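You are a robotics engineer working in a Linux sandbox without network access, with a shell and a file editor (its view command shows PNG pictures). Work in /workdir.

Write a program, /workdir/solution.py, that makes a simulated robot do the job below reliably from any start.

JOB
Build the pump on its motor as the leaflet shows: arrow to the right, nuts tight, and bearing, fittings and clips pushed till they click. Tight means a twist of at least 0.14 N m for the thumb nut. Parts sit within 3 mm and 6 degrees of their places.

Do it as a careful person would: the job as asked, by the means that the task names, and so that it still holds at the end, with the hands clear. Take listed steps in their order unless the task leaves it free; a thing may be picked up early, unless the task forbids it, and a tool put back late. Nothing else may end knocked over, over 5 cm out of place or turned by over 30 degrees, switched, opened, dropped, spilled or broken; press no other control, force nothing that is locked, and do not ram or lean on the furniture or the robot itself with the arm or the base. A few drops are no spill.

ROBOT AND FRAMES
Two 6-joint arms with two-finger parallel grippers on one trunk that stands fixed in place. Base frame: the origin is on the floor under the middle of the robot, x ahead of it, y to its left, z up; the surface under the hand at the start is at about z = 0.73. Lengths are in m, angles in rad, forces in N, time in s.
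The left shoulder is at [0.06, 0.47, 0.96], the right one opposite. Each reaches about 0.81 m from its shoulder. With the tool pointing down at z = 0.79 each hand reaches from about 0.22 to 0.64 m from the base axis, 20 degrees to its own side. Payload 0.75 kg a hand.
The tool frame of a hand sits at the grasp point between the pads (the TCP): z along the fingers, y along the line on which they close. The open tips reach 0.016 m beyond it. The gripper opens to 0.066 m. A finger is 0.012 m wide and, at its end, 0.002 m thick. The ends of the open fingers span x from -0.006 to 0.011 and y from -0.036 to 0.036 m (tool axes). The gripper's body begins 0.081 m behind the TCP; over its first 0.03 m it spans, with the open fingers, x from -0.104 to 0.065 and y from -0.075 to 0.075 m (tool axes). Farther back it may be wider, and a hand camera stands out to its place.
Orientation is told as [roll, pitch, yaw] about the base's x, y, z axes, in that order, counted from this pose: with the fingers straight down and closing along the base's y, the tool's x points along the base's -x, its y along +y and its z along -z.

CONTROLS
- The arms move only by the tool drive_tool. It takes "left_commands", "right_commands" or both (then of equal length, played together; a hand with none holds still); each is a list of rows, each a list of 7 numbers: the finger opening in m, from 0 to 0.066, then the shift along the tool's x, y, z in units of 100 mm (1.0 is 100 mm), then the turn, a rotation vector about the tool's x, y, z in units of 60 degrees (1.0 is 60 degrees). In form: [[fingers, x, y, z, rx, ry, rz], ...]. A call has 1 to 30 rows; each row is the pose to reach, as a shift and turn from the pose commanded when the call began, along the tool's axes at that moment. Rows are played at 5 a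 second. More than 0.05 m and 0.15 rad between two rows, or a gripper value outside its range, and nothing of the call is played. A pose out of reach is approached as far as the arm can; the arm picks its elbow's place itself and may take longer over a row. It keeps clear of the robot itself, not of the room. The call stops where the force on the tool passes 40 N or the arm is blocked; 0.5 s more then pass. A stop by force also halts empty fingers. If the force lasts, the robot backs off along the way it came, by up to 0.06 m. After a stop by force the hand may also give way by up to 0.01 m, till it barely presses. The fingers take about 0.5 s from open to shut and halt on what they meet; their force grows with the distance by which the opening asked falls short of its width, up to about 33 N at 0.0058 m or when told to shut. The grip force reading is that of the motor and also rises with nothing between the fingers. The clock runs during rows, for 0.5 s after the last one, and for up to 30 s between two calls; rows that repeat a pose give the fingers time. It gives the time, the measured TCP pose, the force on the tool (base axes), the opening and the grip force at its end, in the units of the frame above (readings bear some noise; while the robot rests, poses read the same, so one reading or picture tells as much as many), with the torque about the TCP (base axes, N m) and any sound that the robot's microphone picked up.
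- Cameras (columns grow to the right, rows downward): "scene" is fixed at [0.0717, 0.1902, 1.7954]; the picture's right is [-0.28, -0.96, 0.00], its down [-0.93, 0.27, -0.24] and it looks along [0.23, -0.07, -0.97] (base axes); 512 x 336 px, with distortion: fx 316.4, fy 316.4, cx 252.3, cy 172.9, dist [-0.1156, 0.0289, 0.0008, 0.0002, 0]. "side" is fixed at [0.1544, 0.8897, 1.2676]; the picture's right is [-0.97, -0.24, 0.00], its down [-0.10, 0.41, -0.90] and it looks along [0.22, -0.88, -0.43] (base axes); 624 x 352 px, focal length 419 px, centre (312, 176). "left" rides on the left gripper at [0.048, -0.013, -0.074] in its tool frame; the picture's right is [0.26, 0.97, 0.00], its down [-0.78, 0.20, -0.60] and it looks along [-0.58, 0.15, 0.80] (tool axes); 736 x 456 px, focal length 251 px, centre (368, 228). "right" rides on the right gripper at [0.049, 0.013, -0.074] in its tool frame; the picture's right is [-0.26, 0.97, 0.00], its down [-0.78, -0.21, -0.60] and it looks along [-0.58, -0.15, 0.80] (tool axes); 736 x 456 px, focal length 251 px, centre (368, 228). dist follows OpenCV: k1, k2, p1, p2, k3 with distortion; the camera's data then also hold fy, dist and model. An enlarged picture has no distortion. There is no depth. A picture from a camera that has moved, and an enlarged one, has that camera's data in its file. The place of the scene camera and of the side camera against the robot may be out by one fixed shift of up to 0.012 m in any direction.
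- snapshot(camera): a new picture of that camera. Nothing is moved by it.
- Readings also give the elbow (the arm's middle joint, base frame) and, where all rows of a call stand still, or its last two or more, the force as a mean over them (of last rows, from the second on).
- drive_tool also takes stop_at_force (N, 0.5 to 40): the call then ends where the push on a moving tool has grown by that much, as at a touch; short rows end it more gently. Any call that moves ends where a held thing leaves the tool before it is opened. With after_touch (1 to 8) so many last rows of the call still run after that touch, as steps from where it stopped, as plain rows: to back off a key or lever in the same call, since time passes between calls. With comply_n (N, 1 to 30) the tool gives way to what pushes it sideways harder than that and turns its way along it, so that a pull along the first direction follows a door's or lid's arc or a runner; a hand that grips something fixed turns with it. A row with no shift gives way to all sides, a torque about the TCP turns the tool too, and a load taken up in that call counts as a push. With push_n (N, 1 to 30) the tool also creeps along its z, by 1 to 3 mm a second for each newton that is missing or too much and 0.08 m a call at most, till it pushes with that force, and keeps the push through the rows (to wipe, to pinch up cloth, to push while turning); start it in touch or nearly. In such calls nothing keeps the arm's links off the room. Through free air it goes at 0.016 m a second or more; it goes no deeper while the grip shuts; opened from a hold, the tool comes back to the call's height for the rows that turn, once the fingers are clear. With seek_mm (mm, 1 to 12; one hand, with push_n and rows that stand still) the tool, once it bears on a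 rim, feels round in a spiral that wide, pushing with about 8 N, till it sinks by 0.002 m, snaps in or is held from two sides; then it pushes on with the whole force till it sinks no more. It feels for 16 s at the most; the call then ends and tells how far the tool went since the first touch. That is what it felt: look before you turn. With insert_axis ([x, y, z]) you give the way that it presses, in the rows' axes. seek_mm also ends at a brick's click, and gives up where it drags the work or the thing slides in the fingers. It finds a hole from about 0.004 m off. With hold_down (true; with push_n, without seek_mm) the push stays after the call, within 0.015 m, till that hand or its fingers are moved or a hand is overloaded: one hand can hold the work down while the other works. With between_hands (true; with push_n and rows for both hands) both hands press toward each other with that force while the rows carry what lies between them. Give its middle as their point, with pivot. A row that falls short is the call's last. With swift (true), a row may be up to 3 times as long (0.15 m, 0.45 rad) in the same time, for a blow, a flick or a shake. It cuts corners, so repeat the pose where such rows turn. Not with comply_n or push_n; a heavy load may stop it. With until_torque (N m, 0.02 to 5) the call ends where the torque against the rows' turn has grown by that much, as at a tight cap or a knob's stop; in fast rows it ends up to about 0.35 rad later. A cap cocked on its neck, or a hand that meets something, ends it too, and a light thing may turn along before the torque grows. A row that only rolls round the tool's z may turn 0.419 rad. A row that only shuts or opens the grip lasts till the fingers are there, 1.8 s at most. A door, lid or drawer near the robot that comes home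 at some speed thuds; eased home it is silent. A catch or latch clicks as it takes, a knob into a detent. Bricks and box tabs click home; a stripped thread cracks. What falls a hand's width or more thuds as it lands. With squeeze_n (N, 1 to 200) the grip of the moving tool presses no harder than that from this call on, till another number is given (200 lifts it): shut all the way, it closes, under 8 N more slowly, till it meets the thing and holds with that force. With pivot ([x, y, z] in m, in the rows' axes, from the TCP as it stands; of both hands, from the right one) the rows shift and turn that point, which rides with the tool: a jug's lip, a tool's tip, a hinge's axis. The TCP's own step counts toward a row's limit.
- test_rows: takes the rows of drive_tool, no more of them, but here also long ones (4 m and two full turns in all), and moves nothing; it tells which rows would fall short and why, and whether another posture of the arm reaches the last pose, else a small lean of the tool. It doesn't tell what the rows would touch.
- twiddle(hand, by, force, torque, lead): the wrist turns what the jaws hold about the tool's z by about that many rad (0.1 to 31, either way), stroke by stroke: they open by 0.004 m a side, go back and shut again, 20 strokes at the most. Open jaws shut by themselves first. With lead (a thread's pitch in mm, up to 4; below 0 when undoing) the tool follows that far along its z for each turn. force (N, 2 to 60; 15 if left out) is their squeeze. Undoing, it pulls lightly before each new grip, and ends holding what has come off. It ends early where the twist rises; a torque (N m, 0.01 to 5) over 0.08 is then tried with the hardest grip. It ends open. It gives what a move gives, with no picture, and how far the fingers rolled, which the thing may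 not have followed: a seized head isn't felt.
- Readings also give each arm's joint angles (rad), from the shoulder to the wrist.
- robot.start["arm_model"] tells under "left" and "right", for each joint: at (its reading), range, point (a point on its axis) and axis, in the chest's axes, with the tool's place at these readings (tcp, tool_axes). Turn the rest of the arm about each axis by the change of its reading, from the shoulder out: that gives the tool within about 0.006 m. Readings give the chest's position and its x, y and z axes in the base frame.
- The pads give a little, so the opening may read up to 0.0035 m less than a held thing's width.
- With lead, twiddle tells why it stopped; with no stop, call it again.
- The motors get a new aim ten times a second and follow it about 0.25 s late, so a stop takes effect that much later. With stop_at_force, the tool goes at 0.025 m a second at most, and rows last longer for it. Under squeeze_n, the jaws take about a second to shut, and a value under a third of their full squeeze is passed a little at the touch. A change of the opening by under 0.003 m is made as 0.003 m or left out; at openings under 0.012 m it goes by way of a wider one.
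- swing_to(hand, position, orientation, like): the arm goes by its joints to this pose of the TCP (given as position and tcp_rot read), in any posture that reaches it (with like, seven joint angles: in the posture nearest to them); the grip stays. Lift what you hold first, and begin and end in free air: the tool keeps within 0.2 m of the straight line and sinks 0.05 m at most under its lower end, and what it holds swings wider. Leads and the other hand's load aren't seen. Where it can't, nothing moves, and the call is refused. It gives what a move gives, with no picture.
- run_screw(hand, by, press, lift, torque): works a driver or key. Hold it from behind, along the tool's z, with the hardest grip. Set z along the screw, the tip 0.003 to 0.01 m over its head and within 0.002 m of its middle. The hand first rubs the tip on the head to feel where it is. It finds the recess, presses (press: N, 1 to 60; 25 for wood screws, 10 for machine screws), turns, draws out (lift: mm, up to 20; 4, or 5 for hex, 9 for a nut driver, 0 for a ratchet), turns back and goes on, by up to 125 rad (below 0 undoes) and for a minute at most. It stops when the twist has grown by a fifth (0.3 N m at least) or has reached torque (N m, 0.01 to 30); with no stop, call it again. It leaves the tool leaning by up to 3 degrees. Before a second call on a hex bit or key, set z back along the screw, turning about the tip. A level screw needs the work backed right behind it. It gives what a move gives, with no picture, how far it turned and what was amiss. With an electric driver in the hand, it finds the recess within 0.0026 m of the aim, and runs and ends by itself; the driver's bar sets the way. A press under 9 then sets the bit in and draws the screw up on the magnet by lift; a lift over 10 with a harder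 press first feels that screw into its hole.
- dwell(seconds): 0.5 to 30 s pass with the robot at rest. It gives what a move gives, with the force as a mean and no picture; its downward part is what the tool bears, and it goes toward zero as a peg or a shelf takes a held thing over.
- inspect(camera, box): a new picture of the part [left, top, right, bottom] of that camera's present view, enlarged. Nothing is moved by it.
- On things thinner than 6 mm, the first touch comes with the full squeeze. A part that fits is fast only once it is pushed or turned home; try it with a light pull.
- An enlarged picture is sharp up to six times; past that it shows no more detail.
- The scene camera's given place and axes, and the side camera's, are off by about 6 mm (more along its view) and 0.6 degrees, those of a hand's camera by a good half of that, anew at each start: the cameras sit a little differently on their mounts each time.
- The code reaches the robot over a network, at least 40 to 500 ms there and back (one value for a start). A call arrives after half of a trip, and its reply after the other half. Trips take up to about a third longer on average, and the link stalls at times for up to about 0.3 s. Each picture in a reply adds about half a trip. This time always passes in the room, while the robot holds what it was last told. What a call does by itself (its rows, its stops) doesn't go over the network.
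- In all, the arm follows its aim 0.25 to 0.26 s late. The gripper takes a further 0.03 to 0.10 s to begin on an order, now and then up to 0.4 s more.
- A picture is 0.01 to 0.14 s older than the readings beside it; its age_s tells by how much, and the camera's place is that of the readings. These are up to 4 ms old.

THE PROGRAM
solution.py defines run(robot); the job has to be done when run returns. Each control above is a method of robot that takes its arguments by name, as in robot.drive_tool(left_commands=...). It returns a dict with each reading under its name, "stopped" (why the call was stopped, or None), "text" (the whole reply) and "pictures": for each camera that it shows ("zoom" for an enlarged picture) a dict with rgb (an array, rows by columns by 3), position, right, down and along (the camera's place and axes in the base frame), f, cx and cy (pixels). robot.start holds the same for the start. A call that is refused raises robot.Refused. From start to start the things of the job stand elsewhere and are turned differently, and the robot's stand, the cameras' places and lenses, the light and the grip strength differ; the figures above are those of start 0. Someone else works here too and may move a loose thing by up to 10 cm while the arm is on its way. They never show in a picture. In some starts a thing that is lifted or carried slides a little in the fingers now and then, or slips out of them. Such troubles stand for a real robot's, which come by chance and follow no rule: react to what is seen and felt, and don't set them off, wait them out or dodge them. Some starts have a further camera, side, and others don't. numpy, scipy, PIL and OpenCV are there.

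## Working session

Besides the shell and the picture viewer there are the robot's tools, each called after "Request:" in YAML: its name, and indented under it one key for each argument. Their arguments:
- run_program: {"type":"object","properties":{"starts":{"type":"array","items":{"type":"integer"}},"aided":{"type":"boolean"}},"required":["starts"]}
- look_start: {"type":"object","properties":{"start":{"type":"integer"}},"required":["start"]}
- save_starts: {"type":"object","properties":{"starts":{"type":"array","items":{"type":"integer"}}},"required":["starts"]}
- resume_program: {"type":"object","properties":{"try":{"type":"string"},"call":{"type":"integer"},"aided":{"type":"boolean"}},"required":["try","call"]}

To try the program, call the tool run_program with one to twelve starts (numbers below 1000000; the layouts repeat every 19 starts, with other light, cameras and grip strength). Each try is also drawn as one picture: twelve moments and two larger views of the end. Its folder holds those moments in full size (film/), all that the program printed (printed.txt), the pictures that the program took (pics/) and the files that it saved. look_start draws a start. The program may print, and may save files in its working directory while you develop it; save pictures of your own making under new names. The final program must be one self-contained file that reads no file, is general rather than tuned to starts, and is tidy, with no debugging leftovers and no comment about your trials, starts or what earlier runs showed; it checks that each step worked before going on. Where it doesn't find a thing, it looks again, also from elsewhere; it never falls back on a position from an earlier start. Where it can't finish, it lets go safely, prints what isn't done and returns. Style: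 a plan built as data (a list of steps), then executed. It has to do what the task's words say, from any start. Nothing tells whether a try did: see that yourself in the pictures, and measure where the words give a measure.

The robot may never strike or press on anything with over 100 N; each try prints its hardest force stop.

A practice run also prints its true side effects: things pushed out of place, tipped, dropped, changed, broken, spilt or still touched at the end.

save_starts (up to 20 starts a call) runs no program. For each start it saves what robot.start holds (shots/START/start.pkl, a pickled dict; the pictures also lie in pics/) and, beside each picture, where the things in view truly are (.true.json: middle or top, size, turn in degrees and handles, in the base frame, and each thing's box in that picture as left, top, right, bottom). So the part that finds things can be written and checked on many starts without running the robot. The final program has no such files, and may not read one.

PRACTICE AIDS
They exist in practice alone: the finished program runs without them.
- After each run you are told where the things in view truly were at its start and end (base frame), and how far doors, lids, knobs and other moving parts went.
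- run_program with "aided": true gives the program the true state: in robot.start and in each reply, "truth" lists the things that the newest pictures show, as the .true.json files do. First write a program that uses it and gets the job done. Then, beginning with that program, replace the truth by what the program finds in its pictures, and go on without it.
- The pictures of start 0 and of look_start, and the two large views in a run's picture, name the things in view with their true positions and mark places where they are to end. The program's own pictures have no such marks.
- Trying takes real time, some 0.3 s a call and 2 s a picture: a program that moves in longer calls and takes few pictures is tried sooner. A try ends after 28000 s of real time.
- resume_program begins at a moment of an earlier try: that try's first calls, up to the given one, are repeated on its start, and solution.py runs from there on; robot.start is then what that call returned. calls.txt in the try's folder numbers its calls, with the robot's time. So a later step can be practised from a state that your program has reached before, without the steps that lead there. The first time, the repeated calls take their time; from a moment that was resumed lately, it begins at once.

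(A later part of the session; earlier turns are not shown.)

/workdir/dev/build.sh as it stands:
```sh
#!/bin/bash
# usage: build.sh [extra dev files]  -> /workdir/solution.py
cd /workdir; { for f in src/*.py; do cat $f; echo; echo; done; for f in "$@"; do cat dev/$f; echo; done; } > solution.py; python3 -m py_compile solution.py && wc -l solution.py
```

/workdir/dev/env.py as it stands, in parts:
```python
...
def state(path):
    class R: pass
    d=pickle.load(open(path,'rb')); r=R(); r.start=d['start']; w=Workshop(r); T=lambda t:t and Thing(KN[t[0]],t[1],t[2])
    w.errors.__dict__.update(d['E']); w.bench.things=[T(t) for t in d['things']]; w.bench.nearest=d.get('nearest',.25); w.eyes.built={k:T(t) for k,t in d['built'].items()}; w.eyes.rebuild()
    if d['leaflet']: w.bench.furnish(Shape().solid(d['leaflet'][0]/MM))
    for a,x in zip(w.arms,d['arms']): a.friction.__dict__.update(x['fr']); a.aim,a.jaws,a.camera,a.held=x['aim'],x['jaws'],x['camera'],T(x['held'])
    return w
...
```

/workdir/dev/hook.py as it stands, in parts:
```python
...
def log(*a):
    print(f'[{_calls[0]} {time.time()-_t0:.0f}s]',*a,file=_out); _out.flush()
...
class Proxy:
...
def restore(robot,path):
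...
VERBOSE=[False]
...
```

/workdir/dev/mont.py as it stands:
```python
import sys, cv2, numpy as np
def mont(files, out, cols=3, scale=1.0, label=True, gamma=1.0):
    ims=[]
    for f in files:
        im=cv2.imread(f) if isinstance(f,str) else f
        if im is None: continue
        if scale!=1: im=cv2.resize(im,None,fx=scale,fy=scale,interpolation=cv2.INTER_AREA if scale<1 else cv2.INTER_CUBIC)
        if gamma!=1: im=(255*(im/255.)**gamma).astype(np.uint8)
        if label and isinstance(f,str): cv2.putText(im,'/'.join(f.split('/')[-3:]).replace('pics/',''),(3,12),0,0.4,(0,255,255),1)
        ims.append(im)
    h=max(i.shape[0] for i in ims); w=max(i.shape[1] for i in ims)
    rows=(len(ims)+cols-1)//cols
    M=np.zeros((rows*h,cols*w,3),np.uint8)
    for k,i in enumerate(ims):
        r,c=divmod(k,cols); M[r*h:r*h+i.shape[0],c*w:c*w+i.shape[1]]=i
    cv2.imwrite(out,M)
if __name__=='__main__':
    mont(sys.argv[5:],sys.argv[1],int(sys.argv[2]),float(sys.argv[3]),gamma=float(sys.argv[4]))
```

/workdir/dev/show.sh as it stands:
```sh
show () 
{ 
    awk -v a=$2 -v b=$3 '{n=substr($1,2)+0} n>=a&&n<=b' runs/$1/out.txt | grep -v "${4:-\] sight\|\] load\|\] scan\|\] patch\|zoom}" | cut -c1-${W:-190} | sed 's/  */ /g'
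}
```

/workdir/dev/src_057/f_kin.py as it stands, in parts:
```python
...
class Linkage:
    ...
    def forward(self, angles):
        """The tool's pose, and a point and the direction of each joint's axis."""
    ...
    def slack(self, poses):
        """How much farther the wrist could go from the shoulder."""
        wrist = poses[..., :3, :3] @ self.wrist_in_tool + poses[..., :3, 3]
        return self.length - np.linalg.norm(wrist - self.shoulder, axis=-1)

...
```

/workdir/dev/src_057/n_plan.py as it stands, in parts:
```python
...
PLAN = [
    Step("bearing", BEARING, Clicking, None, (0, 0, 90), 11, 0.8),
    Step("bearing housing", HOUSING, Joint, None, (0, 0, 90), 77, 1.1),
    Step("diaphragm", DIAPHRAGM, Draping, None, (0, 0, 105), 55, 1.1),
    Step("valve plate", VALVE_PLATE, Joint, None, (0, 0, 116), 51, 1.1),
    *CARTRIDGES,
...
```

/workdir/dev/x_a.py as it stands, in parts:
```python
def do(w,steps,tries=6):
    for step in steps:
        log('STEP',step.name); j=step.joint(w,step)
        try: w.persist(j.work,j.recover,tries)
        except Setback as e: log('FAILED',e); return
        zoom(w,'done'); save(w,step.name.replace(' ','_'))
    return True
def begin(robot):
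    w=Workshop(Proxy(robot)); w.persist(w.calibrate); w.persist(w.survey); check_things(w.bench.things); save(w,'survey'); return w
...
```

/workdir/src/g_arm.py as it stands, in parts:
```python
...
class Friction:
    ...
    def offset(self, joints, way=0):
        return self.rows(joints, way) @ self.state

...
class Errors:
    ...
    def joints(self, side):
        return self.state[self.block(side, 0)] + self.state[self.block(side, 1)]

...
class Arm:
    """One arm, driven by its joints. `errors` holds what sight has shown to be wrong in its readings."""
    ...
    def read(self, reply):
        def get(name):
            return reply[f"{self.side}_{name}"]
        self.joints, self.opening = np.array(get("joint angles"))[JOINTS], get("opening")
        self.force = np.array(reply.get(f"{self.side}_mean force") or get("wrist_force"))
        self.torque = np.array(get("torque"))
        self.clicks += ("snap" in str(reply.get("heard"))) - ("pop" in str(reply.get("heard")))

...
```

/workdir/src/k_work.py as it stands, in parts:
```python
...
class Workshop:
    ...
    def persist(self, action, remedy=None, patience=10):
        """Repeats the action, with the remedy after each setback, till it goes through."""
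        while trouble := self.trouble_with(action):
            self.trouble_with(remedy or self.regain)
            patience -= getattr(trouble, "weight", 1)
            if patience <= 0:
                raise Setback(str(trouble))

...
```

```bash
cd /workdir; cat > dev/x_t.py <<'E'
def run(robot):
    w=begin(robot); do(w,PLAN[:3],3); w.persist(w.stand_down,patience=3)
E
dev/build.sh hook.py x_a.py x_t.py; for d in runs/05[5-7]_start*; do echo "== $d"; awk '/STEP diaph/{f=1} /STEP valve/{f=0} f' $d/out.txt | grep "   J\|SETBACK\|CHECK\|PUSH" | head -12 | sed 's/  */ /g' | cut -c1-120 | sed 's/\[(\[[0-9., -]*, \([0-9.]*\)\], /z=\1 /'; done | head -150
```

```text
2611 solution.py
== runs/055_start20
[214 339s] J [-0.1 2. 70.1 0.7 -0.2 0.1] F [-1. -2. -0.] z=0.912 0.0, 1)]
[216 342s] J [-0.4 -0.5 60.2 -0. 0. 0.2] F [ 1. -0. -1.] z=0.902 0.0, 0)]
[218 345s] J [-0.2 -0.3 53.5 -0.1 -2. -0.1] F [1. 0. 3.] z=0.895 0.0, 2)]
[220 348s] J [-0.1 0. 52.7 -0.6 -2.9 -0.8] F [-2. -1. 3.] z=0.895 -1.0, 3)]
[222 351s] J [-1.5 1.2 59.6 1.7 -0.7 -0.3] F [-0. -1. -1.] z=0.902 -1.0, 2)]
[224 354s] J [ 1.7 -0.5 59.6 -0. -0.1 0.2] F [-1. -1. 0.] z=0.901 0.0, 0)]
[226 357s] J [-0.2 -1.5 61.7 -0.2 0.2 -0. ] F [ 2. 2. -0.] z=0.904 0.0, 0)]
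[228 360s] J [ 1.6 1.5 58.9 0.3 -0.2 0.3] F [-1. 0. -2.] z=0.901 0.0, 0)]
[230 364s] J [-0.5 -0.4 54.5 -0.1 1.4 0.2] F [-2. -2. 2.] z=0.897 0.0, 1)]
[232 367s] J [ 0.3 0.2 50.3 0.1 -0.5 0.2] F [-1. -0. -0.] z=0.892 0.0, 1)]
[234 371s] J [-0.1 -0.3 40.6 -0. 1.7 0.3] F [-1. -1. 0.] z=0.883 0.0, 2)]
[236 375s] J [ 0.9 -0.8 11.6 -8.5 -4.4 -0.3] F [-0. -1. -0.] z=0.854 0.0, 10)]
== runs/055_start23
[197 280s] J [ 0.8 -0.4 72.6 0.1 0.6 0.4] F [-2. 2. -0.] z=0.915 -180.0, 0)]
[199 283s] J [ 0.1 -1.7 61.8 -0.1 0.1 0.2] F [ 0. 1. -1.] z=0.904 -180.0, 0)]
[201 285s] J [ 0.1 -1.8 60.8 -0.1 0.4 0.2] F [ 1. -3. -0.] z=0.903 -180.0, 0)]
[203 287s] J [ 1.7 -0.4 60.4 0.1 -0.6 -0.2] F [-1. 1. -1.] z=0.903 -180.0, 1)]
[205 289s] J [ 0.2 -0.5 59.1 0.1 0.2 0.3] F [-0. 1. 0.] z=0.902 -180.0, 0)]
[207 292s] J [-0.1 0.6 47.9 -1. 0.3 -0.3] F [ 3. -3. -0.] z=0.89 180.0, 1)]
[209 295s] J [-0.3 0.9 39.2 -1.3 0.6 -0.2] F [-2. 4. -0.] z=0.881 -180.0, 1)]
[211 299s] J [-1. 2.8 7.6 12.2 0.4 -1.1] F [-0. 0. -1.] z=0.848 180.0, 8)]
[214 303s] CHECK diaphragm [-0.31 0.1 0.92 0. -0. 0.99]
== runs/055_start24
[238 392s] J [-2. 1.2 68.3 0.4 0.3 0.1] F [-1. -1. -2.] z=0.91 90.0, 0)]
[240 396s] J [ 0.6 -0.4 61.6 -0. -0.1 0.2] F [-1. -2. -1.] z=0.903 90.0, 0)]
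[242 400s] J [ 1.5 -1.1 54.6 -0.2 0.2 -0. ] F [-1. -2. -0.] z=0.896 90.0, 0)]
[244 404s] J [ 1.8 -1.3 54.1 -0.2 0.2 -0.1] F [1. 1. 2.] z=0.896 90.0, 0)]
[246 407s] J [ 1.2 0.5 60.9 -0.1 -0.1 0.4] F [-1. -1. -1.] z=0.903 90.0, 0)]
[248 411s] J [ 0.5 0.8 49.5 -1. -3.1 0.3] F [-1. -2. -1.] z=0.891 90.0, 4)]
[250 415s] J [ 0.4 -0.3 35.4 0.4 0.2 0.2] F [0. 1. 1.] z=0.877 90.0, 0)]
[252 419s] J [-0.1 -0.9 6.4 6.5 -0.8 1. ] F [ 0. -0. -2.] z=0.85 90.0, 11)]
[255 423s] CHECK diaphragm [-1.12 0.29 0.63 -0. -0. 0.19]
== runs/055_start29
[232 324s] J [ 1.8 2.2 71.4 -0.2 -0.4 0.1] F [-1. -0. -1.] z=0.913 0.0, 1)]
[234 331s] J [-2.3 -0.5 60.7 -0.2 0.3 -0. ] F [1. 1. 0.] z=0.902 0.0, 0)]
[236 333s] J [ 0.5 1. 59. 0.1 -0.3 -0. ] F [ 1. 0. -0.] z=0.9 0.0, 0)]
[238 337s] J [ 0.7 -0.4 52.1 -0.5 -2.6 0.2] F [0. 0. 0.] z=0.894 0.0, 3)]
[240 340s] J [-0.1 -0.7 47.1 0. 0.7 0.1] F [1. 0. 0.] z=0.889 0.0, 1)]
[242 343s] J [ 0.2 0.5 36.3 -1.7 0.2 0.1] F [ 0. -1. -1.] z=0.879 0.0, 2)]
[244 347s] J [-0.2 0.9 6. 0.5 0.2 0.1] F [ 0. 0. -0.] z=0.848 0.0, 1)]
[247 351s] CHECK diaphragm [ 0.16 -0.8 0.64 0. -0. 0.3 ]
== runs/055_start33
[185 293s] J [ 2.5 0.4 71.1 0.2 -0. -0.2] F [ 1. 0. -1.] z=0.913 0.0, 0)]
[187 296s] J [ 0.5 0.6 61.3 -0.1 0. -0.1] F [0. 0. 0.] z=0.903 0.0, 0)]
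[189 299s] J [-0. 0.6 49.4 4.4 0.5 -0.2] F [-0. 1. -1.] z=0.891 0.0, 4)]
[191 302s] J [-0.3 1.2 37.9 5.7 1. 0. ] F [-0. 1. 0.] z=0.88 0.0, 6)]
[193 306s] J [-0. -0.4 2.9 -1.6 -0.5 0.1] F [1. 0. 0.] z=0.847 0.0, 7)]
[197 311s] CHECK diaphragm [-0.94 0.02 0.39 0. -0. -0.51]
== runs/055_start35
[198 296s] J [ 0.2 -1.1 69.3 0.2 -0.2 0.2] F [-1. -1. -1.] z=0.911 90.0, 0)]
[200 298s] J [-0.6 -0.2 59.8 -0.1 0.1 0.1] F [0. 0. 0.] z=0.902 90.0, 0)]
[202 301s] J [-1.2 -0.6 54.3 0.1 -0.6 -0.1] F [ 1. -0. 1.] z=0.896 90.0, 1)]
[204 304s] J [-1.4 -0.9 54.5 0. -0.4 0.1] F [ 1. -0. 2.] z=0.896 90.0, 1)]
[206 307s] J [ 0.1 0.5 62. -0. -0.1 -0.1] F [ 0. -0. 0.] z=0.904 90.0, 0)]
[208 310s] J [-0.5 -0.6 53.4 -0.6 -1.8 -0.5] F [0. 0. 2.] z=0.896 89.0, 2)]
[210 313s] J [ 0.6 -0.5 44.3 -7.2 -3.9 -1.8] F [ 0. -0. -1.] z=0.886 90.0, 12)]
[212 317s] J [ 2.1 0.5 36.4 0.1 -10.6 -0.4] F [-1. 1. -0.] z=0.878 90.0, 12)]
[214 321s] SETBACK the diaphragm can't be made out in the fingers
[219 328s] CHECK diaphragm [-0.76 0.08 0.66 -0. -0. -0.1 ]
== runs/055_start37
[189 281s] J [-0.6 0.5 73.7 -0.1 -0.2 0.1] F [-1. -0. -0.] z=0.915 90.0, 1)]
[191 283s] J [-1.3 0.4 60.5 -0.2 0. -0.1] F [ 1. 0. -0.] z=0.902 90.0, 0)]
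[193 286s] J [ 0.3 0.4 52.7 0.3 -3.2 0.1] F [ 0. 0. -0.] z=0.894 90.0, 3)]
[195 289s] J [ 0.2 -0.5 45. 1.5 -0.2 -0.1] F [2. 2. 0.] z=0.887 90.0, 1)]
[197 292s] J [ 0.4 -0.2 37.6 3.5 0.1 -0.1] F [ 1. -0. 0.] z=0.88 90.0, 3)]
[199 295s] J [-0. 1. 6.7 6.6 1.1 -0. ] F [ 2. 2. -1.] z=0.849 90.0, 7)]
[202 299s] CHECK diaphragm [-0.02 -0.93 0.72 0. -0. 0.27]
== runs/055_start38
[257 430s] J [-0.8 -0.3 71.3 -0.1 0.2 -0.2] F [ 2. -1. 1.] z=0.913 0.0, 0)]
[259 433s] J [-0.2 -0.2 58.9 -0.1 0. 0.1] F [ 1. -1. -0.] z=0.901 0.0, 0)]
[261 437s] J [-0.5 1. 52.7 0.4 0.1 -0.1] F [-0. 1. -0.] z=0.895 0.0, 1)]
[263 441s] J [-0.5 -0.5 47.6 1.4 0.4 -0. ] F [ 1. -2. 0.] z=0.89 0.0, 2)]
[265 446s] J [-0.5 1.1 38.2 8.5 -0.3 0.1] F [ 2. -2. 0.] z=0.881 0.0, 9)]
[267 451s] SETBACK the diaphragm can't be made out in the fingers
[272 458s] CHECK diaphragm [-0.02 0.27 0.16 -0. -0. 0.2 ]
== runs/056_start29
== runs/057_start39
[274 432s] J [ 0.3 1.6 69.3 0.5 -0.3 0.1] F [-1. -0. -1.] z=0.912 0.0, 1)]
[276 435s] J [-0.4 -1. 62.3 -0.3 0.1 0.1] F [-1. -0. -1.] z=0.905 0.0, 0)]
[278 439s] J [ 0.4 0.7 50. -0.3 -0.2 0.2] F [-1. -1. -1.] z=0.892 0.0, 0)]
[280 443s] J [ 0.2 1. 35.3 -0.7 -0.3 0.2] F [-2. -0. -0.] z=0.878 0.0, 1)]
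[282 447s] J [ 0. -0.1 4.6 -0.6 -0.1 0.2] F [ 1. -0. -1.] z=0.847 0.0, 1)]
[285 451s] CHECK diaphragm [ 0.31 0.59 0.1 -0. 0. 0.37]
== runs/057_start40
[212 376s] J [-0.6 -0.5 74.9 -0.1 -0. -0.3] F [ 0. -0. -1.] z=0.917 0.0, 0)]
[214 380s] J [ 0.7 0.3 60.5 -0.1 -0.2 0.1] F [-1. 2. -1.] z=0.902 0.0, 0)]
[216 383s] J [-0.3 0.6 49.5 -0.1 0.1 -0.3] F [ 1. -0. -1.] z=0.891 0.0, 0)]
[218 386s] J [ 0.1 -0.2 34.6 -7.3 0.2 -0.3] F [ 1. 0. -0.] z=0.876 0.0, 8)]
[220 390s] J [-0.2 -0.3 9.7 -8.4 0.4 -0.1] F [-1. 1. -0.] z=0.851 0.0, 10)]
[222 393s] J [ 0.2 0.8 8.8 -1.9 -0.9 0.2] F [ 0. 1. -1.] z=0.85 0.0, 3)]
[225 397s] CHECK diaphragm [-0.63 -0.02 0.73 0. -0. -0.36]
== runs/057_start41
[205 343s] J [ 4.9 0.3 73.2 -0.3 0. -0.7] F [-1. 2. -1.] z=0.915 179.0, 1)]
[207 345s] J [ 0.6 -0.7 71.4 -0. -0.1 -0.2] F [-1. 2. -1.] z=0.914 180.0, 1)]
[209 348s] J [-0.2 -0.8 56.9 -0.2 -0. 0. ] F [-1. 1. 0.] z=0.9 -180.0, 1)]
[211 351s] J [-0.7 0.2 53.3 -0.8 -0.2 0. ] F [ 0. -1. -0.] z=0.896 -180.0, 1)]
[213 354s] J [-0.8 0.9 53.2 -0.8 -0.4 0. ] F [-1. 1. 3.] z=0.896 -180.0, 2)]
[215 356s] J [ 0.1 1.5 62.6 0.4 0. -0.1] F [ 2. -1. 0.] z=0.905 -180.0, 2)]
[217 358s] J [ 1. -1.4 58.1 -0.7 -0.4 0.1] F [-1. 1. -0.] z=0.9 -180.0, 2)]
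[219 361s] J [ 0.2 0.2 61.4 0.2 0.1 -0.1] F [-2. 2. -1.] z=0.904 -180.0, 1)]
[221 363s] J [ 0.5 0. 52.2 -0.9 -2.5 0.4] F [ 1. -1. -0.] z=0.895 -179.0, 4)]
[223 366s] J [-0.9 0.8 52.9 -0.8 -1.6 0.1] F [ 1. -1. 2.] z=0.895 -180.0, 3)]
[225 369s] J [ 0. 0.1 57.2 -0.2 -0.8 0.1] F [ 1. -2. -1.] z=0.9 -180.0, 2)]
[227 371s] J [-0. -0.1 53.5 -0.9 0.5 -0.1] F [ 1. -2. 2.] z=0.896 -180.0, 0)]
== runs/057_start42
[195 315s] J [ 1.8 -0.9 71.8 0.4 0. 0.3] F [-2. 1. 0.] z=0.914 -180.0, 0)]
[197 317s] J [ 0.4 -1.6 61.5 -0.1 0.3 0.1] F [-0. 0. -0.] z=0.904 -180.0, 0)]
[199 319s] J [ 1.1 -0.4 59.5 0. -0.3 0. ] F [ 1. -1. -0.] z=0.902 -180.0, 0)]
[201 321s] J [-0. 0.3 50.3 0.6 0.5 -0. ] F [-1. 1. -1.] z=0.893 -180.0, 1)]
[203 324s] J [-0.1 1.2 39.3 11.2 -0.5 0.5] F [-3. 2. -1.] z=0.88 -180.0, 7)]
[205 328s] J [-0. -1.8 7.8 2.7 0.3 0. ] F [ 2. 0. -1.] z=0.847 180.0, 9)]
[208 330s] CHECK diaphragm [-0.11 -0.14 0.28 0. -0. 0.72]
== runs/057_start43
[245 451s] J [-1.8 -1.4 70.1 0.2 0.3 0.3] F [4. 3. 0.] z=0.912 -180.0, 0)]
[247 454s] J [ 0.9 1.1 60.1 0.1 -0.1 -0. ] F [-1. -1. -1.] z=0.902 180.0, 0)]
[249 458s] J [ 0.2 1.1 48.8 2.1 0. 0.3] F [-0. -1. -1.] z=0.891 -180.0, 2)]
[251 461s] J [-0.2 -0.1 35.3 3.5 -0. 0.3] F [1. 2. 1.] z=0.878 -180.0, 4)]
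[253 465s] J [0.5 1.4 4.9 6.6 0.3 0.2] F [0. 0. 1.] z=0.847 -180.0, 7)]
[256 470s] CHECK diaphragm [-0.11 -0.83 0.08 0. -0. 0.24]
== runs/057_start44
[232 370s] J [-0. 0.6 73.6 0. -0. 0.2] F [-2. -1. -0.] z=0.916 90.0, 0)]
[234 372s] J [-0.1 0.7 60.6 0. 0.1 0.1] F [-0. -0. -1.] z=0.902 90.0, 0)]
[236 375s] J [-0.1 -0.4 53. -0.8 -3.7 -0.5] F [2. 2. 0.] z=0.895 89.0, 4)]
[238 378s] J [ 0.3 -0.7 50. -7.2 -4.8 -1.3] F [ 0. 0. -0.] z=0.892 88.0, 9)]
[240 381s] J [ 0.3 0.1 58.1 -5.5 -1.1 0.4] F [ 1. -0. -1.] z=0.9 90.0, 6)]
[242 384s] J [-1.6 -1.1 59.7 -0.4 0.1 -0.2] F [ 2. 2. -0.] z=0.901 90.0, 1)]
[244 386s] J [-0.4 0.6 60.1 0.1 0.2 0.2] F [2. 2. 0.] z=0.902 90.0, 0)]
[246 389s] SETBACK the diaphragm can't be made out in the fingers
[251 395s] J [ -0.1 -1.5 53.9 -26.2 0.8 0.2] F [1. 3. 0.] z=0.888 90.0, 13)]
[253 399s] J [ -0.6 -1.8 47.7 -15. 0.1 0.7] F [ 1. 2. -0.] z=0.888 90.0, 13)]
[255 402s] J [ -0. -2.7 49.8 -15.2 -1.1 0.6] F [ 1. 2. -0.] z=0.888 90.0, 13)]
[257 405s] J [ 0.1 -3.6 50.1 -14.5 -1.4 0.6] F [-1. 1. -1.] z=0.888 90.0, 13)]
== runs/057_start45
[213 369s] J [-1.3 0.4 72.4 0. -0.2 0. ] F [-1. -1. -0.] z=0.914 180.0, 0)]
[215 372s] J [-0.1 1.1 60.6 -0.1 -0.2 0.1] F [-2. -2. -0.] z=0.902 180.0, 0)]
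[217 375s] J [ 0.2 -0. 52.8 0. -3.8 0.1] F [-0. 0. 1.] z=0.894 -180.0, 4)]
[219 379s] J [ 0.1 1.1 45.2 1. -0.3 0.1] F [ 0. 0. -1.] z=0.887 180.0, 1)]
[221 382s] J [-0.2 0.6 36.1 1.7 3.6 0.3] F [ 1. 0. -2.] z=0.878 -180.0, 4)]
[223 386s] J [0.2 1.9 4.3 8. 0.2 0.2] F [ 0. -0. -1.] z=0.847 180.0, 8)]
[226 389s] CHECK diaphragm [ 0.27 -0.41 0.33 0. 0. 0.31]
== runs/057_start46
[198 312s] J [ 0.3 -2.2 73.3 -0.3 -0.4 0.2] F [-1. 0. -1.] z=0.915 90.0, 1)]
[200 314s] J [-0.5 -1. 60.6 -0.1 -0.2 0.1] F [-2. 2. -1.] z=0.902 90.0, 0)]
[202 317s] J [ 0. 0.2 49.8 3.1 -0.6 0. ] F [-1. -0. -1.] z=0.891 90.0, 3)]
[204 323s] J [ 0.3 0.1 36.2 6.8 0.3 -0.1] F [ 1. -2. 3.] z=0.879 90.0, 11)]
[206 326s] J [ 0. 0.9 3.9 -0.6 0.7 -0.1] F [ 0. -1. -2.] z=0.846 90.0, 1)]
[209 329s] CHECK diaphragm [-0.04 1. 0.94 -0. -0. -0.3 ]
== runs/057_start47
[197 321s] J [-2.3 2.9 70.5 0.1 0.4 0.3] F [ 1. -1. 0.] z=0.912 -180.0, 1)]
```

Request:
run_program:
  starts: [51]
  aided: true

```text
start 51: the program ran to its end; ended at 475 s after 258 calls; force stops 0; side effects: none; picture: runs/067_start51/film.png
truly, at the start (base frame, m): bearing housing middle [0.632, 0.327, 0.741], turned -45.0 degrees; pump diaphragm middle [0.279, 0.244, 0.735], turned -49.0 degrees; valve plate middle [0.273, 0.027, 0.736], turned -64.0 degrees; valve cartridge middle [0.275, 0.129, 0.739], turned 122.0 degrees; valve cartridge middle [0.512, 0.075, 0.739], turned -25.0 degrees; valve cartridge middle [0.29, 0.336, 0.739], turned 147.0 degrees; valve cartridge middle [0.516, -0.14, 0.739], turned 62.0 degrees; pump cover middle [0.503, -0.305, 0.745], turned 110.0 degrees; drive bearing middle [0.329, -0.082, 0.737], turned -29.0 degrees; thumb nut middle [0.241, -0.104, 0.737], turned 72.0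 degrees; thumb nut middle [0.243, -0.166, 0.737], turned -151.0 degrees; thumb nut middle [0.361, -0.139, 0.737], turned -168.0 degrees; thumb nut middle [0.387, -0.224, 0.737], turned -130.0 degrees; port fitting middle [0.469, 0.383, 0.742], turned 104.0 degrees; port clip middle [0.514, -0.189, 0.737], turned 169.0 degrees; port fitting middle [0.31, -0.329, 0.742], turned 125.0 degrees
truly, at the end (base frame, m): bearing housing middle [0.461, -0.051, 0.833], turned 180.0 degrees; pump diaphragm middle [0.46, -0.062, 0.848], turned 0.0 degrees; valve plate middle [0.273, 0.027, 0.736], turned -64.0 degrees; valve cartridge middle [0.275, 0.129, 0.739], turned 122.0 degrees; valve cartridge middle [0.512, 0.075, 0.739], turned -25.0 degrees; valve cartridge middle [0.29, 0.336, 0.739], turned 147.0 degrees; valve cartridge middle [0.516, -0.14, 0.739], turned 62.0 degrees; pump cover middle [0.503, -0.305, 0.745], turned 110.0 degrees; drive bearing middle [0.46, -0.05, 0.829], turned -61.0 degrees; thumb nut middle [0.241, -0.104, 0.737], turned 72.0 degrees; thumb nut middle [0.243, -0.166, 0.737], turned -151.0 degrees; thumb nut middle [0.361, -0.139, 0.737], turned -168.0 degrees; thumb nut middle [0.387, -0.224, 0.737], turned -130.0 degrees; port fitting middle [0.469, 0.383, 0.742], turned 104.0 degrees; port clip middle [0.514, -0.189, 0.737], turned 169.0 degrees; port fitting middle [0.31, -0.329, 0.742], turned 125.0 degrees
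```

```bash
cd /workdir; source dev/show.sh; show 067_start51 185 300 "\] scan\|\] patch\|zoom\|\] sight"; ls runs/067_start51/fits | tail -30 | tr '\n' ' '
```

```text
[186 257s] load 127 s=0.68 z=0.4 n=413 [ 8.88 -0.01 21.79]
[186 257s] J [-1.4 1.1 79.4 0.2 0.2 0. ] F [-1. 2. -2.] [([0.459, -0.049, 0.912], 180.0, 0)]
[188 260s] load 129 s=0.65 z=0.4 n=400 [ 8.88 -0.02 21.8 ]
[188 260s] J [ 0.5 -0.8 80.3 -0. 0.1 0.2] F [ 2. -2. -1.] [([0.461, -0.051, 0.914], 180.0, 0)]
[190 262s] load 131 s=0.68 z=0.4 n=440 [ 8.86 -0.02 21.76]
[190 262s] J [-0.9 0.9 72.4 0.1 0.3 -0.1] F [-2. 1. -2.] [([0.459, -0.049, 0.906], 180.0, 0)]
[192 266s] load 133 s=0.73 z=0.8 n=369 [ 8.9 0.03 21.66]
[192 266s] J [-0.9 1. 12.6 -0.1 0.2 0.1] F [-1. 0. -2.] [([0.459, -0.049, 0.845], 180.0, 0)]
[194 269s] load 135 s=0.75 z=0.6 n=354 [ 8.86 0. 21.68]
[194 269s] J [ 0.6 -0.5 1.1 -0.2 0. 0.1] F [ 1. -1. 0.] [([0.461, -0.051, 0.833], 180.0, 0)]
[197 272s] CHECK bearing housing [ 0.65 -0.66 0.52 0. 0. -0.04]
[198 272s] SAVED bearing_housing call 198 clock None
[198 272s] STEP diaphragm
[198 273s] LEG diaphragm left 30 True 1.87 [279.39 245.06 734.92] 0.0
[202 279s] [('bearing', 0.03), ('bearing housing', 0.15), ('valve plate', 0.1), ('cover', 0.15), ('fitting', 0.02)]
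[202 279s] cover 141 s=0.16 z=1.4 n=408 [181.47 294.95 729.14]
[203 280s] [('bearing', 0.04), ('fitting', 0.01)]
[203 280s] bearing 142 s=0.04 z=0.7 n=351 [211.37 295.51 729.55]
[204 281s] [('bearing', 0.02), ('fitting', 0.01)]
[204 281s] bearing 143 s=0.03 z=1.3 n=223 [163.52 273.05 731.95]
[207 285s] miss [12.63 -2.3 22.28]
[209 287s] miss [0.38 1.28 0.19]
[210 288s] grip 0.0564
[212 291s] load 147 s=0.81 z=0.3 n=738 [ 6.01 0.01 21.5 ]
[212 291s] held [ 0.25 -1.28 0.1 -0.02 0.17 0.07] [ 0.61 0.01 0.3 -0.14 0.06 0.21]
[215 301s] load 148 s=0.82 z=0.3 n=661 [ 6.01 0.04 21.59]
[215 301s] J [-6.4 7.4 76.7 0. -0.1 -0.3] F [-3. 3. -1.] [([0.454, -0.043, 0.919], 0.0, 0)]
[217 304s] load 150 s=0.83 z=0.2 n=618 [ 6.02 0.03 21.59]
[217 304s] J [ 0.7 1.2 71.5 0.2 0.1 0.2] F [-3. 3. -2.] [([0.461, -0.049, 0.914], 0.0, 0)]
[219 306s] load 152 s=0.80 z=1.9 n=687 [ 5.94 -0.15 22.02]
[219 307s] J [-0.5 -0. 50.2 -1.4 1.8 0.2] F [ 2. -2. -1.] [([0.46, -0.05, 0.893], 0.0, 2)]
[221 309s] load 154 s=0.81 z=1.8 n=637 [ 5.94 -0.18 21.97]
[221 309s] J [ 1.5 0.8 67.9 -0.8 -0.2 -0.2] F [-4. 4. -0.] [([0.462, -0.049, 0.91], 0.0, 1)]
[223 312s] load 156 s=0.81 z=1.7 n=657 [ 5.96 -0.17 21.93]
[223 312s] J [ 0.4 0.3 61.4 0.1 -0.1 -0.2] F [-2. 2. -0.] [([0.461, -0.05, 0.903], 0.0, 0)]
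[225 315s] load 158 s=0.82 z=3.6 n=648 [ 5.88 -0.39 21.73]
[225 315s] J [-0.5 0.5 44.7 0.1 1.7 0.2] F [ 4. -4. -0.] [([0.46, -0.05, 0.887], 0.0, 2)]
[227 318s] load 160 s=0.07 z=1.8 n=642 [ 5.14 -0.38 20.53]
[227 318s] load 161 s=0.10 z=2.5 n=587 [ 4.66 -0.49 16.12]
[227 318s] SETBACK the diaphragm can't be made out in the fingers
[228 319s] SAVED setback1 call 228 clock None
[235 329s] STOP a row fell short [ 0.13 -0.61 2.09 0.11 1.81 0.39] [-0.02 -0.48 2.03 0.05 1.56 -0.02]
[235 329s] SETBACK the left arm was stopped on its way
[236 330s] SAVED setback2 call 236 clock None
[256 369s] perch 183 s=0.90 z=0.9 n=479 [459.75 -62.48 843.23]
[256 369s] SETBACK the diaphragm isn't seen in its place
[257 369s] SAVED setback3 call 257 clock None
[257 369s] FAILED the diaphragm isn't seen in its place
0155_sight.jpg 0156_load.jpg 0157_sight.jpg 0158_load.jpg 0159_sight.jpg 0160_load.jpg 0161_load.jpg 0162_side_setback.jpg 0163_sight.jpg 0164_sight.jpg 0165_sight.jpg 0166_sight.jpg 0167_side_setback.jpg 0168_sight.jpg 0169_sight.jpg 0170_sight.jpg 0171_sight.jpg 0172_sight.jpg 0173_sight.jpg 0174_sight.jpg 0175_sight.jpg 0176_sight.jpg 0177_sight.jpg 0178_sight.jpg 0179_sight.jpg 0180_sight.jpg 0181_sight.jpg 0182_sight.jpg 0183_perch.jpg 0184_side_setback.jpg 
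```

```bash
cd /workdir/runs/067_start51/fits; python3 /workdir/dev/mont.py /workdir/dev/m.png 3 0.66 1 0152_load.jpg 0156_load.jpg 0158_load.jpg 0160_load.jpg 0162_side_setback.jpg 0167_side_setback.jpg 0163_sight.jpg 0183_perch.jpg 0184_side_setback.jpg
```

```text
(no output)
```

View /workdir/dev/m.png

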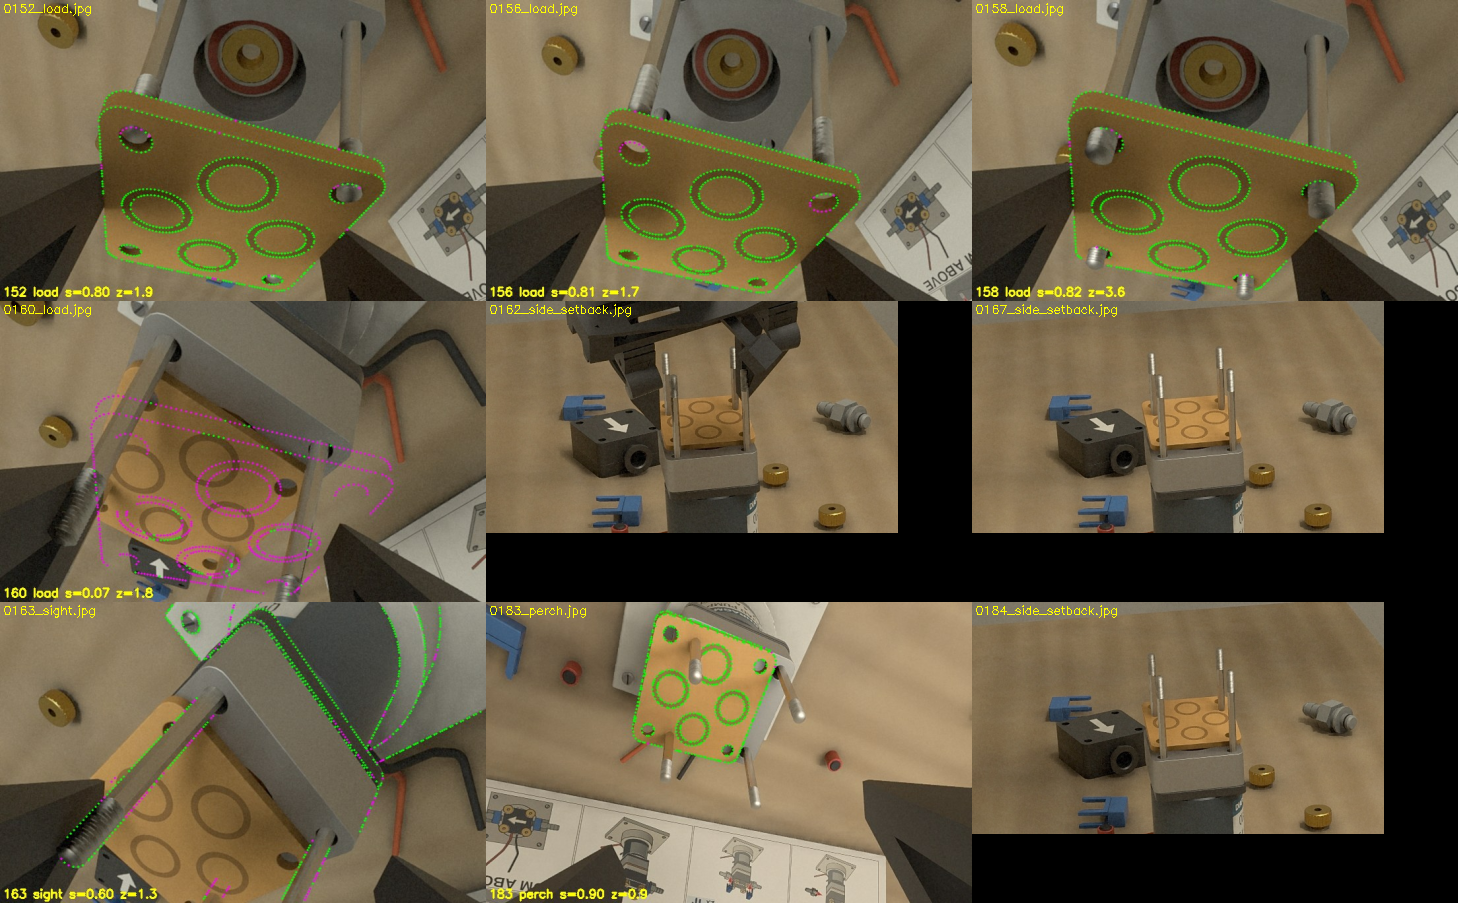

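```bash
cd /workdir; cat dev/env.py; cat > dev/t93.py <<'E'
exec(open('/workdir/dev/env.py').read())
for tag in ('bearing_housing','setback1','setback2'):
    w=state(f'/workdir/runs/067_start51/state_{tag}.pkl')
    a=w.arms[0]
    print(tag,'aim',a.aim,'joints',a.joints,'err',w.errors.joints('left'))
    print(' slack',a.linkage.slack(a.linkage.forward(a.aim)[0]),a.linkage.forward(a.aim)[0])
    print(' fr',a.friction.state*1000)
print(a.linkage.limits, a.linkage.zero, a.linkage.shoulder, a.linkage.length)
E
python3 dev/t93.py
```

```text
import glob,sys,pickle,os,json,time
for _f in sorted(glob.glob('/workdir/src/*.py')):
    exec(compile(open(_f).read(),_f,'exec'),globals())
np.set_printoptions(precision=3,suppress=True,linewidth=170)
sys.path.insert(0,'/workdir/dev')
from mont import mont
def draw(view,items,gamma=0.7,blockers=None):
    im=(255*(view.rgb[:,:,::-1]/255.)**gamma).astype(np.uint8).copy()
    for shape,pose in items:
        t=Trace(shape,pose,view,blockers).search(3)
        if not len(t.points): continue
        m,w=t.misses(pose,1.5)
        for p,ww in zip(t.pixels,w):
            cv2.circle(im,(int(p[0]*16),int(p[1]*16)),20,(0,255,0) if ww>0.3 else (255,0,255),-1,cv2.LINE_AA,4)
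    return im
def loadlog(n):
    d=glob.glob(f'/workdir/runs/{n:03d}_*')[0]
    return pickle.load(open(d+'/log.pkl','rb'))
def zooms(log): return [r['pictures']['zoom'] for n,k,r in log if n=='inspect']
def fitparams(build,params,free,views,poses,cov,iters=4,reach=(12,8,5,3,3),blockers=None,sig=2.0):
    """joint fit of shape parameters and one pose per view"""
    params=dict(params); p0=dict(params); pri=list(poses); poses=list(poses); hold=np.linalg.inv(cov)
    for R in reach:
        sh=build(**params); alts=[build(**{**params,k:params[k]+1e-3}) for k in free]
        n=len(free); N=n+6*len(views)
        data=[]
        for v,P in zip(views,poses):
            t=Trace(sh,P,v,blockers,spacing=3).search(R); eye=apply(inv(P),v.pose[:3,3])
            base=sh.outline(eye)[0]
            D=np.array([(a.outline(eye)[0][t.index]-t.points)/1e-3 if len(a.outline(eye)[0])==len(base) else 0*t.points for a in alts]).reshape(n,len(t.index),3)
            data.append((t,t.points.copy(),D))
        dp=np.zeros(n)
        for scale in np.geomspace(.6*R,max(.25*R,.8),6):
            H=np.zeros((N,N)); g=np.zeros(N); H[:n,:n]+=np.eye(n)/sig**2; g[:n]+=np.array([p0[k]-params[k] for k in free]-dp)/sig**2
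            for i,(t,pts,D) in enumerate(data):
                t.points=pts+np.tensordot(dp,D,1); P=poses[i]
                m,w=t.misses(P,scale); J=t.jacobian(P); Jp=np.einsum('ij,kij->ik',J[:,:3]@P[:3,:3],D)
                A=np.zeros((len(m),N)); A[:,:n]=Jp; A[:,n+6*i:n+6*i+6]=J
                H+=(A.T*w)@A/scale**2; g+=(A.T*w)@m/scale**2
                s=slice(n+6*i,n+6*i+6); H[s,s]+=hold; g[s]+=hold@gap(pri[i],P)
            d=np.linalg.solve(H,g); dp+=d[:n]
            poses=[moved(P,d[n+6*i:n+6*i+6]) for i,P in enumerate(poses)]
        for k,x in zip(free,dp): params[k]+=x
    sd=np.sqrt(np.diag(np.linalg.inv(H))[:n])
    print(', '.join(f'{k}={params[k]:.2f}({s:.2f})' for k,s in zip(free,sd)))
    return params,poses
def fitgen(items,p,free,sig,reach=(12,8,5,3,3),blockers=None,verbose=True):
    """items(p)->[(shape,pose,view)]; numeric fit of the named parameters"""
    p=dict(p); p0=dict(p); s=np.array([sig.get(k,2.) if isinstance(sig,dict) else sig for k in free])
    for R in reach:
        base=items(p); alts=[items({**p,k:p[k]+1e-3}) for k in free]; data=[]
        for i,(sh,P,v) in enumerate(base):
            t=Trace(sh,P,v,blockers,spacing=3).search(R)
            if not len(t.points): continue
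            J=np.zeros((len(t.points),len(free))); n0=len(sh.outline(apply(inv(P),v.pose[:3,3]))[0])
            for j,a in enumerate(alts):
                sh2,P2,v2=a[i]; o=sh2.outline(apply(inv(P2),v2.pose[:3,3]))[0]
                if len(o)==n0: J[:,j]=((v2.project(apply(P2,o[t.index]))[0]-t.pixels)*t.normals).sum(1)/1e-3
            data.append((t,P,J,t.offsets.copy()))
        dp=np.zeros(len(free))
        for scale in np.geomspace(.6*R,max(.25*R,.8),7):
            H=np.diag(1/s**2); g=(np.array([p0[k]-p[k] for k in free])-dp)/s**2; W=[]
            for t,P,J,o in data:
                t.offsets=o-(J@dp)[:,None]; m,w=t.misses(P,scale); H=H+(J.T*w)@J/scale**2; g=g+(J.T*w)@m/scale**2; W.append(w.mean())
            dp+=np.linalg.solve(H,g)
        for k,x in zip(free,dp): p[k]+=x
    sd=np.sqrt(np.diag(np.linalg.inv(H)))
    if verbose: print(', '.join(f'{k}={p[k]:.2f}({x:.2f})' for k,x in zip(free,sd)),'| support',np.round(W,2))
    return p
def P6(p,n): return frame(rot(np.array([p[n+k] for k in 'abc'])*DEG),np.array([p[n+k] for k in 'xyz'])*MM)
def scatter(xs,ys,title='',size=(310,230),cols=None,lines=False):
    im=np.full((size[1],size[0],3),255,np.uint8); xs=np.asarray(xs,float); ys=np.asarray(ys,float)
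    x0,x1,y0,y1=xs.min(),xs.max()+1e-9,ys.min(),ys.max()+1e-9
    P=lambda x,y:(int(10+(x-x0)/(x1-x0)*(size[0]-20)),int(size[1]-10-(y-y0)/(y1-y0)*(size[1]-35)))
    cv2.line(im,P(0,y0),P(0,y1),(200,200,200)); cv2.line(im,P(x0,0),P(x1,0),(200,200,200))
    for k,(x,y) in enumerate(zip(xs,ys)):
        cv2.circle(im,P(x,y),2,cols[k] if cols is not None else (0,0,0),-1)
        if lines and k: cv2.line(im,P(xs[k-1],ys[k-1]),P(x,y),(150,150,150))
    cv2.putText(im,f'{title} x[{x0:.1f},{x1:.1f}] y[{y0:.1f},{y1:.1f}]',(3,12),0,.38,(0,0,180),1); cv2.rectangle(im,(0,0),size,(0,0,0))
    return im
def note(*a): pass
def keep_scan(*a): pass
log=print
def bends(*a): pass
def tr(*a): return []
KK=np.array([1000]*3+[57.3]*3)
def unpack(p):
    v=object.__new__(View); v.__dict__.update(rgb=cv2.imdecode(p[0],1),f=p[1],centre=p[2],pose=p[3],size=np.array([736,456]),cache={}); return v
def truth(s):
    out={}
    for f in glob.glob(f'/workdir/shots/{s%19}/pics/*.true.json'):
        for t in json.load(open(f))['things']: out[(t['name'],tuple(t['centre']))]=t
    return list(out.values())
def pic(run,n):
    f=glob.glob(f'/workdir/runs/{run}/pics/{n:03d}_*.png')[0]; d=json.load(open(f[:-3]+'json')); d['rgb']=cv2.imread(f)[:,:,::-1].copy()
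    return d
KN={k.name:k for k in KINDS}
def trace_move(*a): pass
def state(path):
    class R: pass
    d=pickle.load(open(path,'rb')); r=R(); r.start=d['start']; w=Workshop(r); T=lambda t:t and Thing(KN[t[0]],t[1],t[2])
    w.errors.__dict__.update(d['E']); w.bench.things=[T(t) for t in d['things']]; w.bench.nearest=d.get('nearest',.25); w.eyes.built={k:T(t) for k,t in d['built'].items()}; w.eyes.rebuild()
    if d['leaflet']: w.bench.furnish(Shape().solid(d['leaflet'][0]/MM))
    for a,x in zip(w.arms,d['arms']): a.friction.__dict__.update(x['fr']); a.aim,a.jaws,a.camera,a.held=x['aim'],x['jaws'],x['camera'],T(x['held'])
    return w
def on_pump(w,run,n,shape=None):
    """view posed in the motor frame"""
    v=View(pic(run,n)); M=w.errors.motor()
    f=locate(shape or w.eyes.pump,[v],[moved(M,(0,0,0,*t)) for t in tilts(4*DEG)],spread(.03,5*DEG),.04,tries=6)
    return v.placed(inv(f.pose)@v.pose),f.support
def setback(w,e): print('SETBACK',e)
_th={}
def picfor(run,n):
    """number of the picture behind fit n"""
    small=lambda im:cv2.resize(im,(46,28),interpolation=cv2.INTER_AREA).astype(np.float32)
    cache=f'/workdir/runs/{run}/thumbs.pkl'
    if run not in _th:
        if os.path.exists(cache): _th[run]=pickle.load(open(cache,'rb'))
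        else:
            _th[run]={int(os.path.basename(f).split('_')[0]):small(255*(cv2.imread(f)/255.)**.7) for f in glob.glob(f'/workdir/runs/{run}/pics/*.png') if 'scene' not in f and 'side' not in f}
            pickle.dump(_th[run],open(cache,'wb'))
    t=small(cv2.imread(glob.glob(f'/workdir/runs/{run}/fits/{n:04d}_*')[0]))
    return min(_th[run],key=lambda k:np.median(np.abs(_th[run][k]-t))+.2*np.abs(_th[run][k]-t).mean())
bearing_housing aim [ 0.757  0.836  0.937  0.636  0.914 -1.05 ] joints [0.932 0.417 1.138 0.    1.609 0.927] err [ 0.015  0.004 -0.004 -0.037  0.003 -0.022]
 slack 0.04109997217141559 [[-0.037  0.999  0.019  0.468]
 [ 0.746  0.04  -0.665 -0.045]
 [-0.665 -0.01  -0.746  0.907]
 [ 0.     0.     0.     1.   ]]
 fr [  0.933   0.939  -5.466   8.005  10.691   2.917  -3.283  -2.509   5.951   7.738  -2.484  -5.495   2.537   1.918   7.195   2.832   3.495   5.396 278.134 286.088 528.853
 125.804   0.   ]
setback1 aim [ 0.811  0.886  0.718  0.366  1.118 -0.821] joints [0.932 0.417 1.138 0.    1.609 0.927] err [ 0.015  0.003 -0.004 -0.039  0.002 -0.02 ]
 slack 0.020442385921100925 [[-0.017  0.999  0.049  0.462]
 [ 0.854  0.04  -0.519 -0.047]
 [-0.52   0.033 -0.853  0.923]
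 [ 0.     0.     0.     1.   ]]
 fr [  1.692   0.829  -5.039   7.942   8.325   2.545  -0.378  -8.745  21.29    2.109 -16.365  -1.602   2.358   1.9     6.278   2.773   3.391   5.05  280.094 310.374 478.561
 128.808   9.637]
setback2 aim [ 0.133 -0.623  2.103  0.11   1.786  0.354] joints [0.932 0.417 1.138 0.    1.609 0.927] err [ 0.015  0.003 -0.004 -0.04   0.002 -0.022]
 slack 0.25522709348751227 [[-0.968 -0.208 -0.138  0.203]
 [-0.197  0.976 -0.089  0.429]
 [ 0.153 -0.059 -0.986  1.068]
 [ 0.     0.     0.     1.   ]]
 fr [  0.      0.      0.      0.      0.      0.      3.866 -12.548  24.071  -3.798 -26.106 -32.519   2.265   1.904   6.099   2.679   3.547   4.952 277.302 282.006 464.175
 133.177   0.   ]
[[-3.054  3.054]
 [-1.815  1.222]
 [ 0.035  3.107]
 [-3.054  3.054]
 [-1.833  2.199]
 [-3.054  3.054]] [0.932 0.417 1.138 0.    0.    0.   ] [0.06 0.47 0.96] 0.6058967065749576
```

```bash
cd /workdir; cat > dev/x_t.py <<'E'
def run(robot):
    w,_=restore(Proxy(robot),'/workdir/runs/067_start51/state_bearing_housing.pkl'); VERBOSE[0]=True
    old=Arm.send
    def send(self,aims,jaws=None):
        r=old(self,aims,jaws); f=lambda v:' '.join(f'{x:7.1f}' for x in v*1000)
        log('   SEND',self.side,len(aims),'q',f(self.joints),'| aim-q',f(self.aim-self.joints),'| off',f(self.friction.offset(self.joints)),'| slack',round(self.linkage.slack(self.linkage.forward(self.aim)[0]),4),'\n',w.robot.last['text'][:300].replace('\n',' ') if r else '')
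        return r
    Arm.send=send
    do(w,PLAN[2:3],1)
E
dev/build.sh hook.py x_a.py x_t.py
```

```text
2618 solution.py
```

Request:
resume_program:
  try: "067_start51"
  call: 198
  aided: true

```text
start 51: the program ran to its end; ended at 384 s after 33 calls; force stops 0; side effects: none; picture: runs/068_start51/film.png
truly, at the start (base frame, m): bearing housing middle [0.632, 0.327, 0.741], turned -45.0 degrees; pump diaphragm middle [0.279, 0.244, 0.735], turned -49.0 degrees; valve plate middle [0.273, 0.027, 0.736], turned -64.0 degrees; valve cartridge middle [0.275, 0.129, 0.739], turned 122.0 degrees; valve cartridge middle [0.512, 0.075, 0.739], turned -25.0 degrees; valve cartridge middle [0.29, 0.336, 0.739], turned 147.0 degrees; valve cartridge middle [0.516, -0.14, 0.739], turned 62.0 degrees; pump cover middle [0.503, -0.305, 0.745], turned 110.0 degrees; drive bearing middle [0.329, -0.082, 0.737], turned -29.0 degrees; thumb nut middle [0.241, -0.104, 0.737], turned 72.0 degrees; thumb nut middle [0.243, -0.166, 0.737], turned -151.0 degrees; thumb nut middle [0.361, -0.139, 0.737], turned -168.0 degrees; thumb nut middle [0.387, -0.224, 0.737], turned -130.0 degrees; port fitting middle [0.469, 0.383, 0.742], turned 104.0 degrees; port clip middle [0.514, -0.189, 0.737], turned 169.0 degrees; port fitting middle [0.31, -0.329, 0.742], turned 125.0 degrees
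truly, at the end (base frame, m): bearing housing middle [0.461, -0.051, 0.833], turned 180.0 degrees; pump diaphragm middle [0.46, -0.049, 0.842], turned 0.0 degrees; valve plate middle [0.273, 0.027, 0.736], turned -64.0 degrees; valve cartridge middle [0.275, 0.129, 0.739], turned 122.0 degrees; valve cartridge middle [0.512, 0.075, 0.739], turned -25.0 degrees; valve cartridge middle [0.29, 0.336, 0.739], turned 147.0 degrees; valve cartridge middle [0.516, -0.14, 0.739], turned 62.0 degrees; pump cover middle [0.503, -0.305, 0.745], turned 110.0 degrees; drive bearing middle [0.46, -0.05, 0.829], turned -61.0 degrees; thumb nut middle [0.241, -0.104, 0.737], turned 72.0 degrees; thumb nut middle [0.243, -0.166, 0.737], turned -151.0 degrees; thumb nut middle [0.361, -0.139, 0.737], turned -168.0 degrees; thumb nut middle [0.387, -0.224, 0.737], turned -130.0 degrees; port fitting middle [0.469, 0.383, 0.742], turned 104.0 degrees; port clip middle [0.514, -0.189, 0.737], turned 169.0 degrees; port fitting middle [0.31, -0.329, 0.742], turned 125.0 degrees
```

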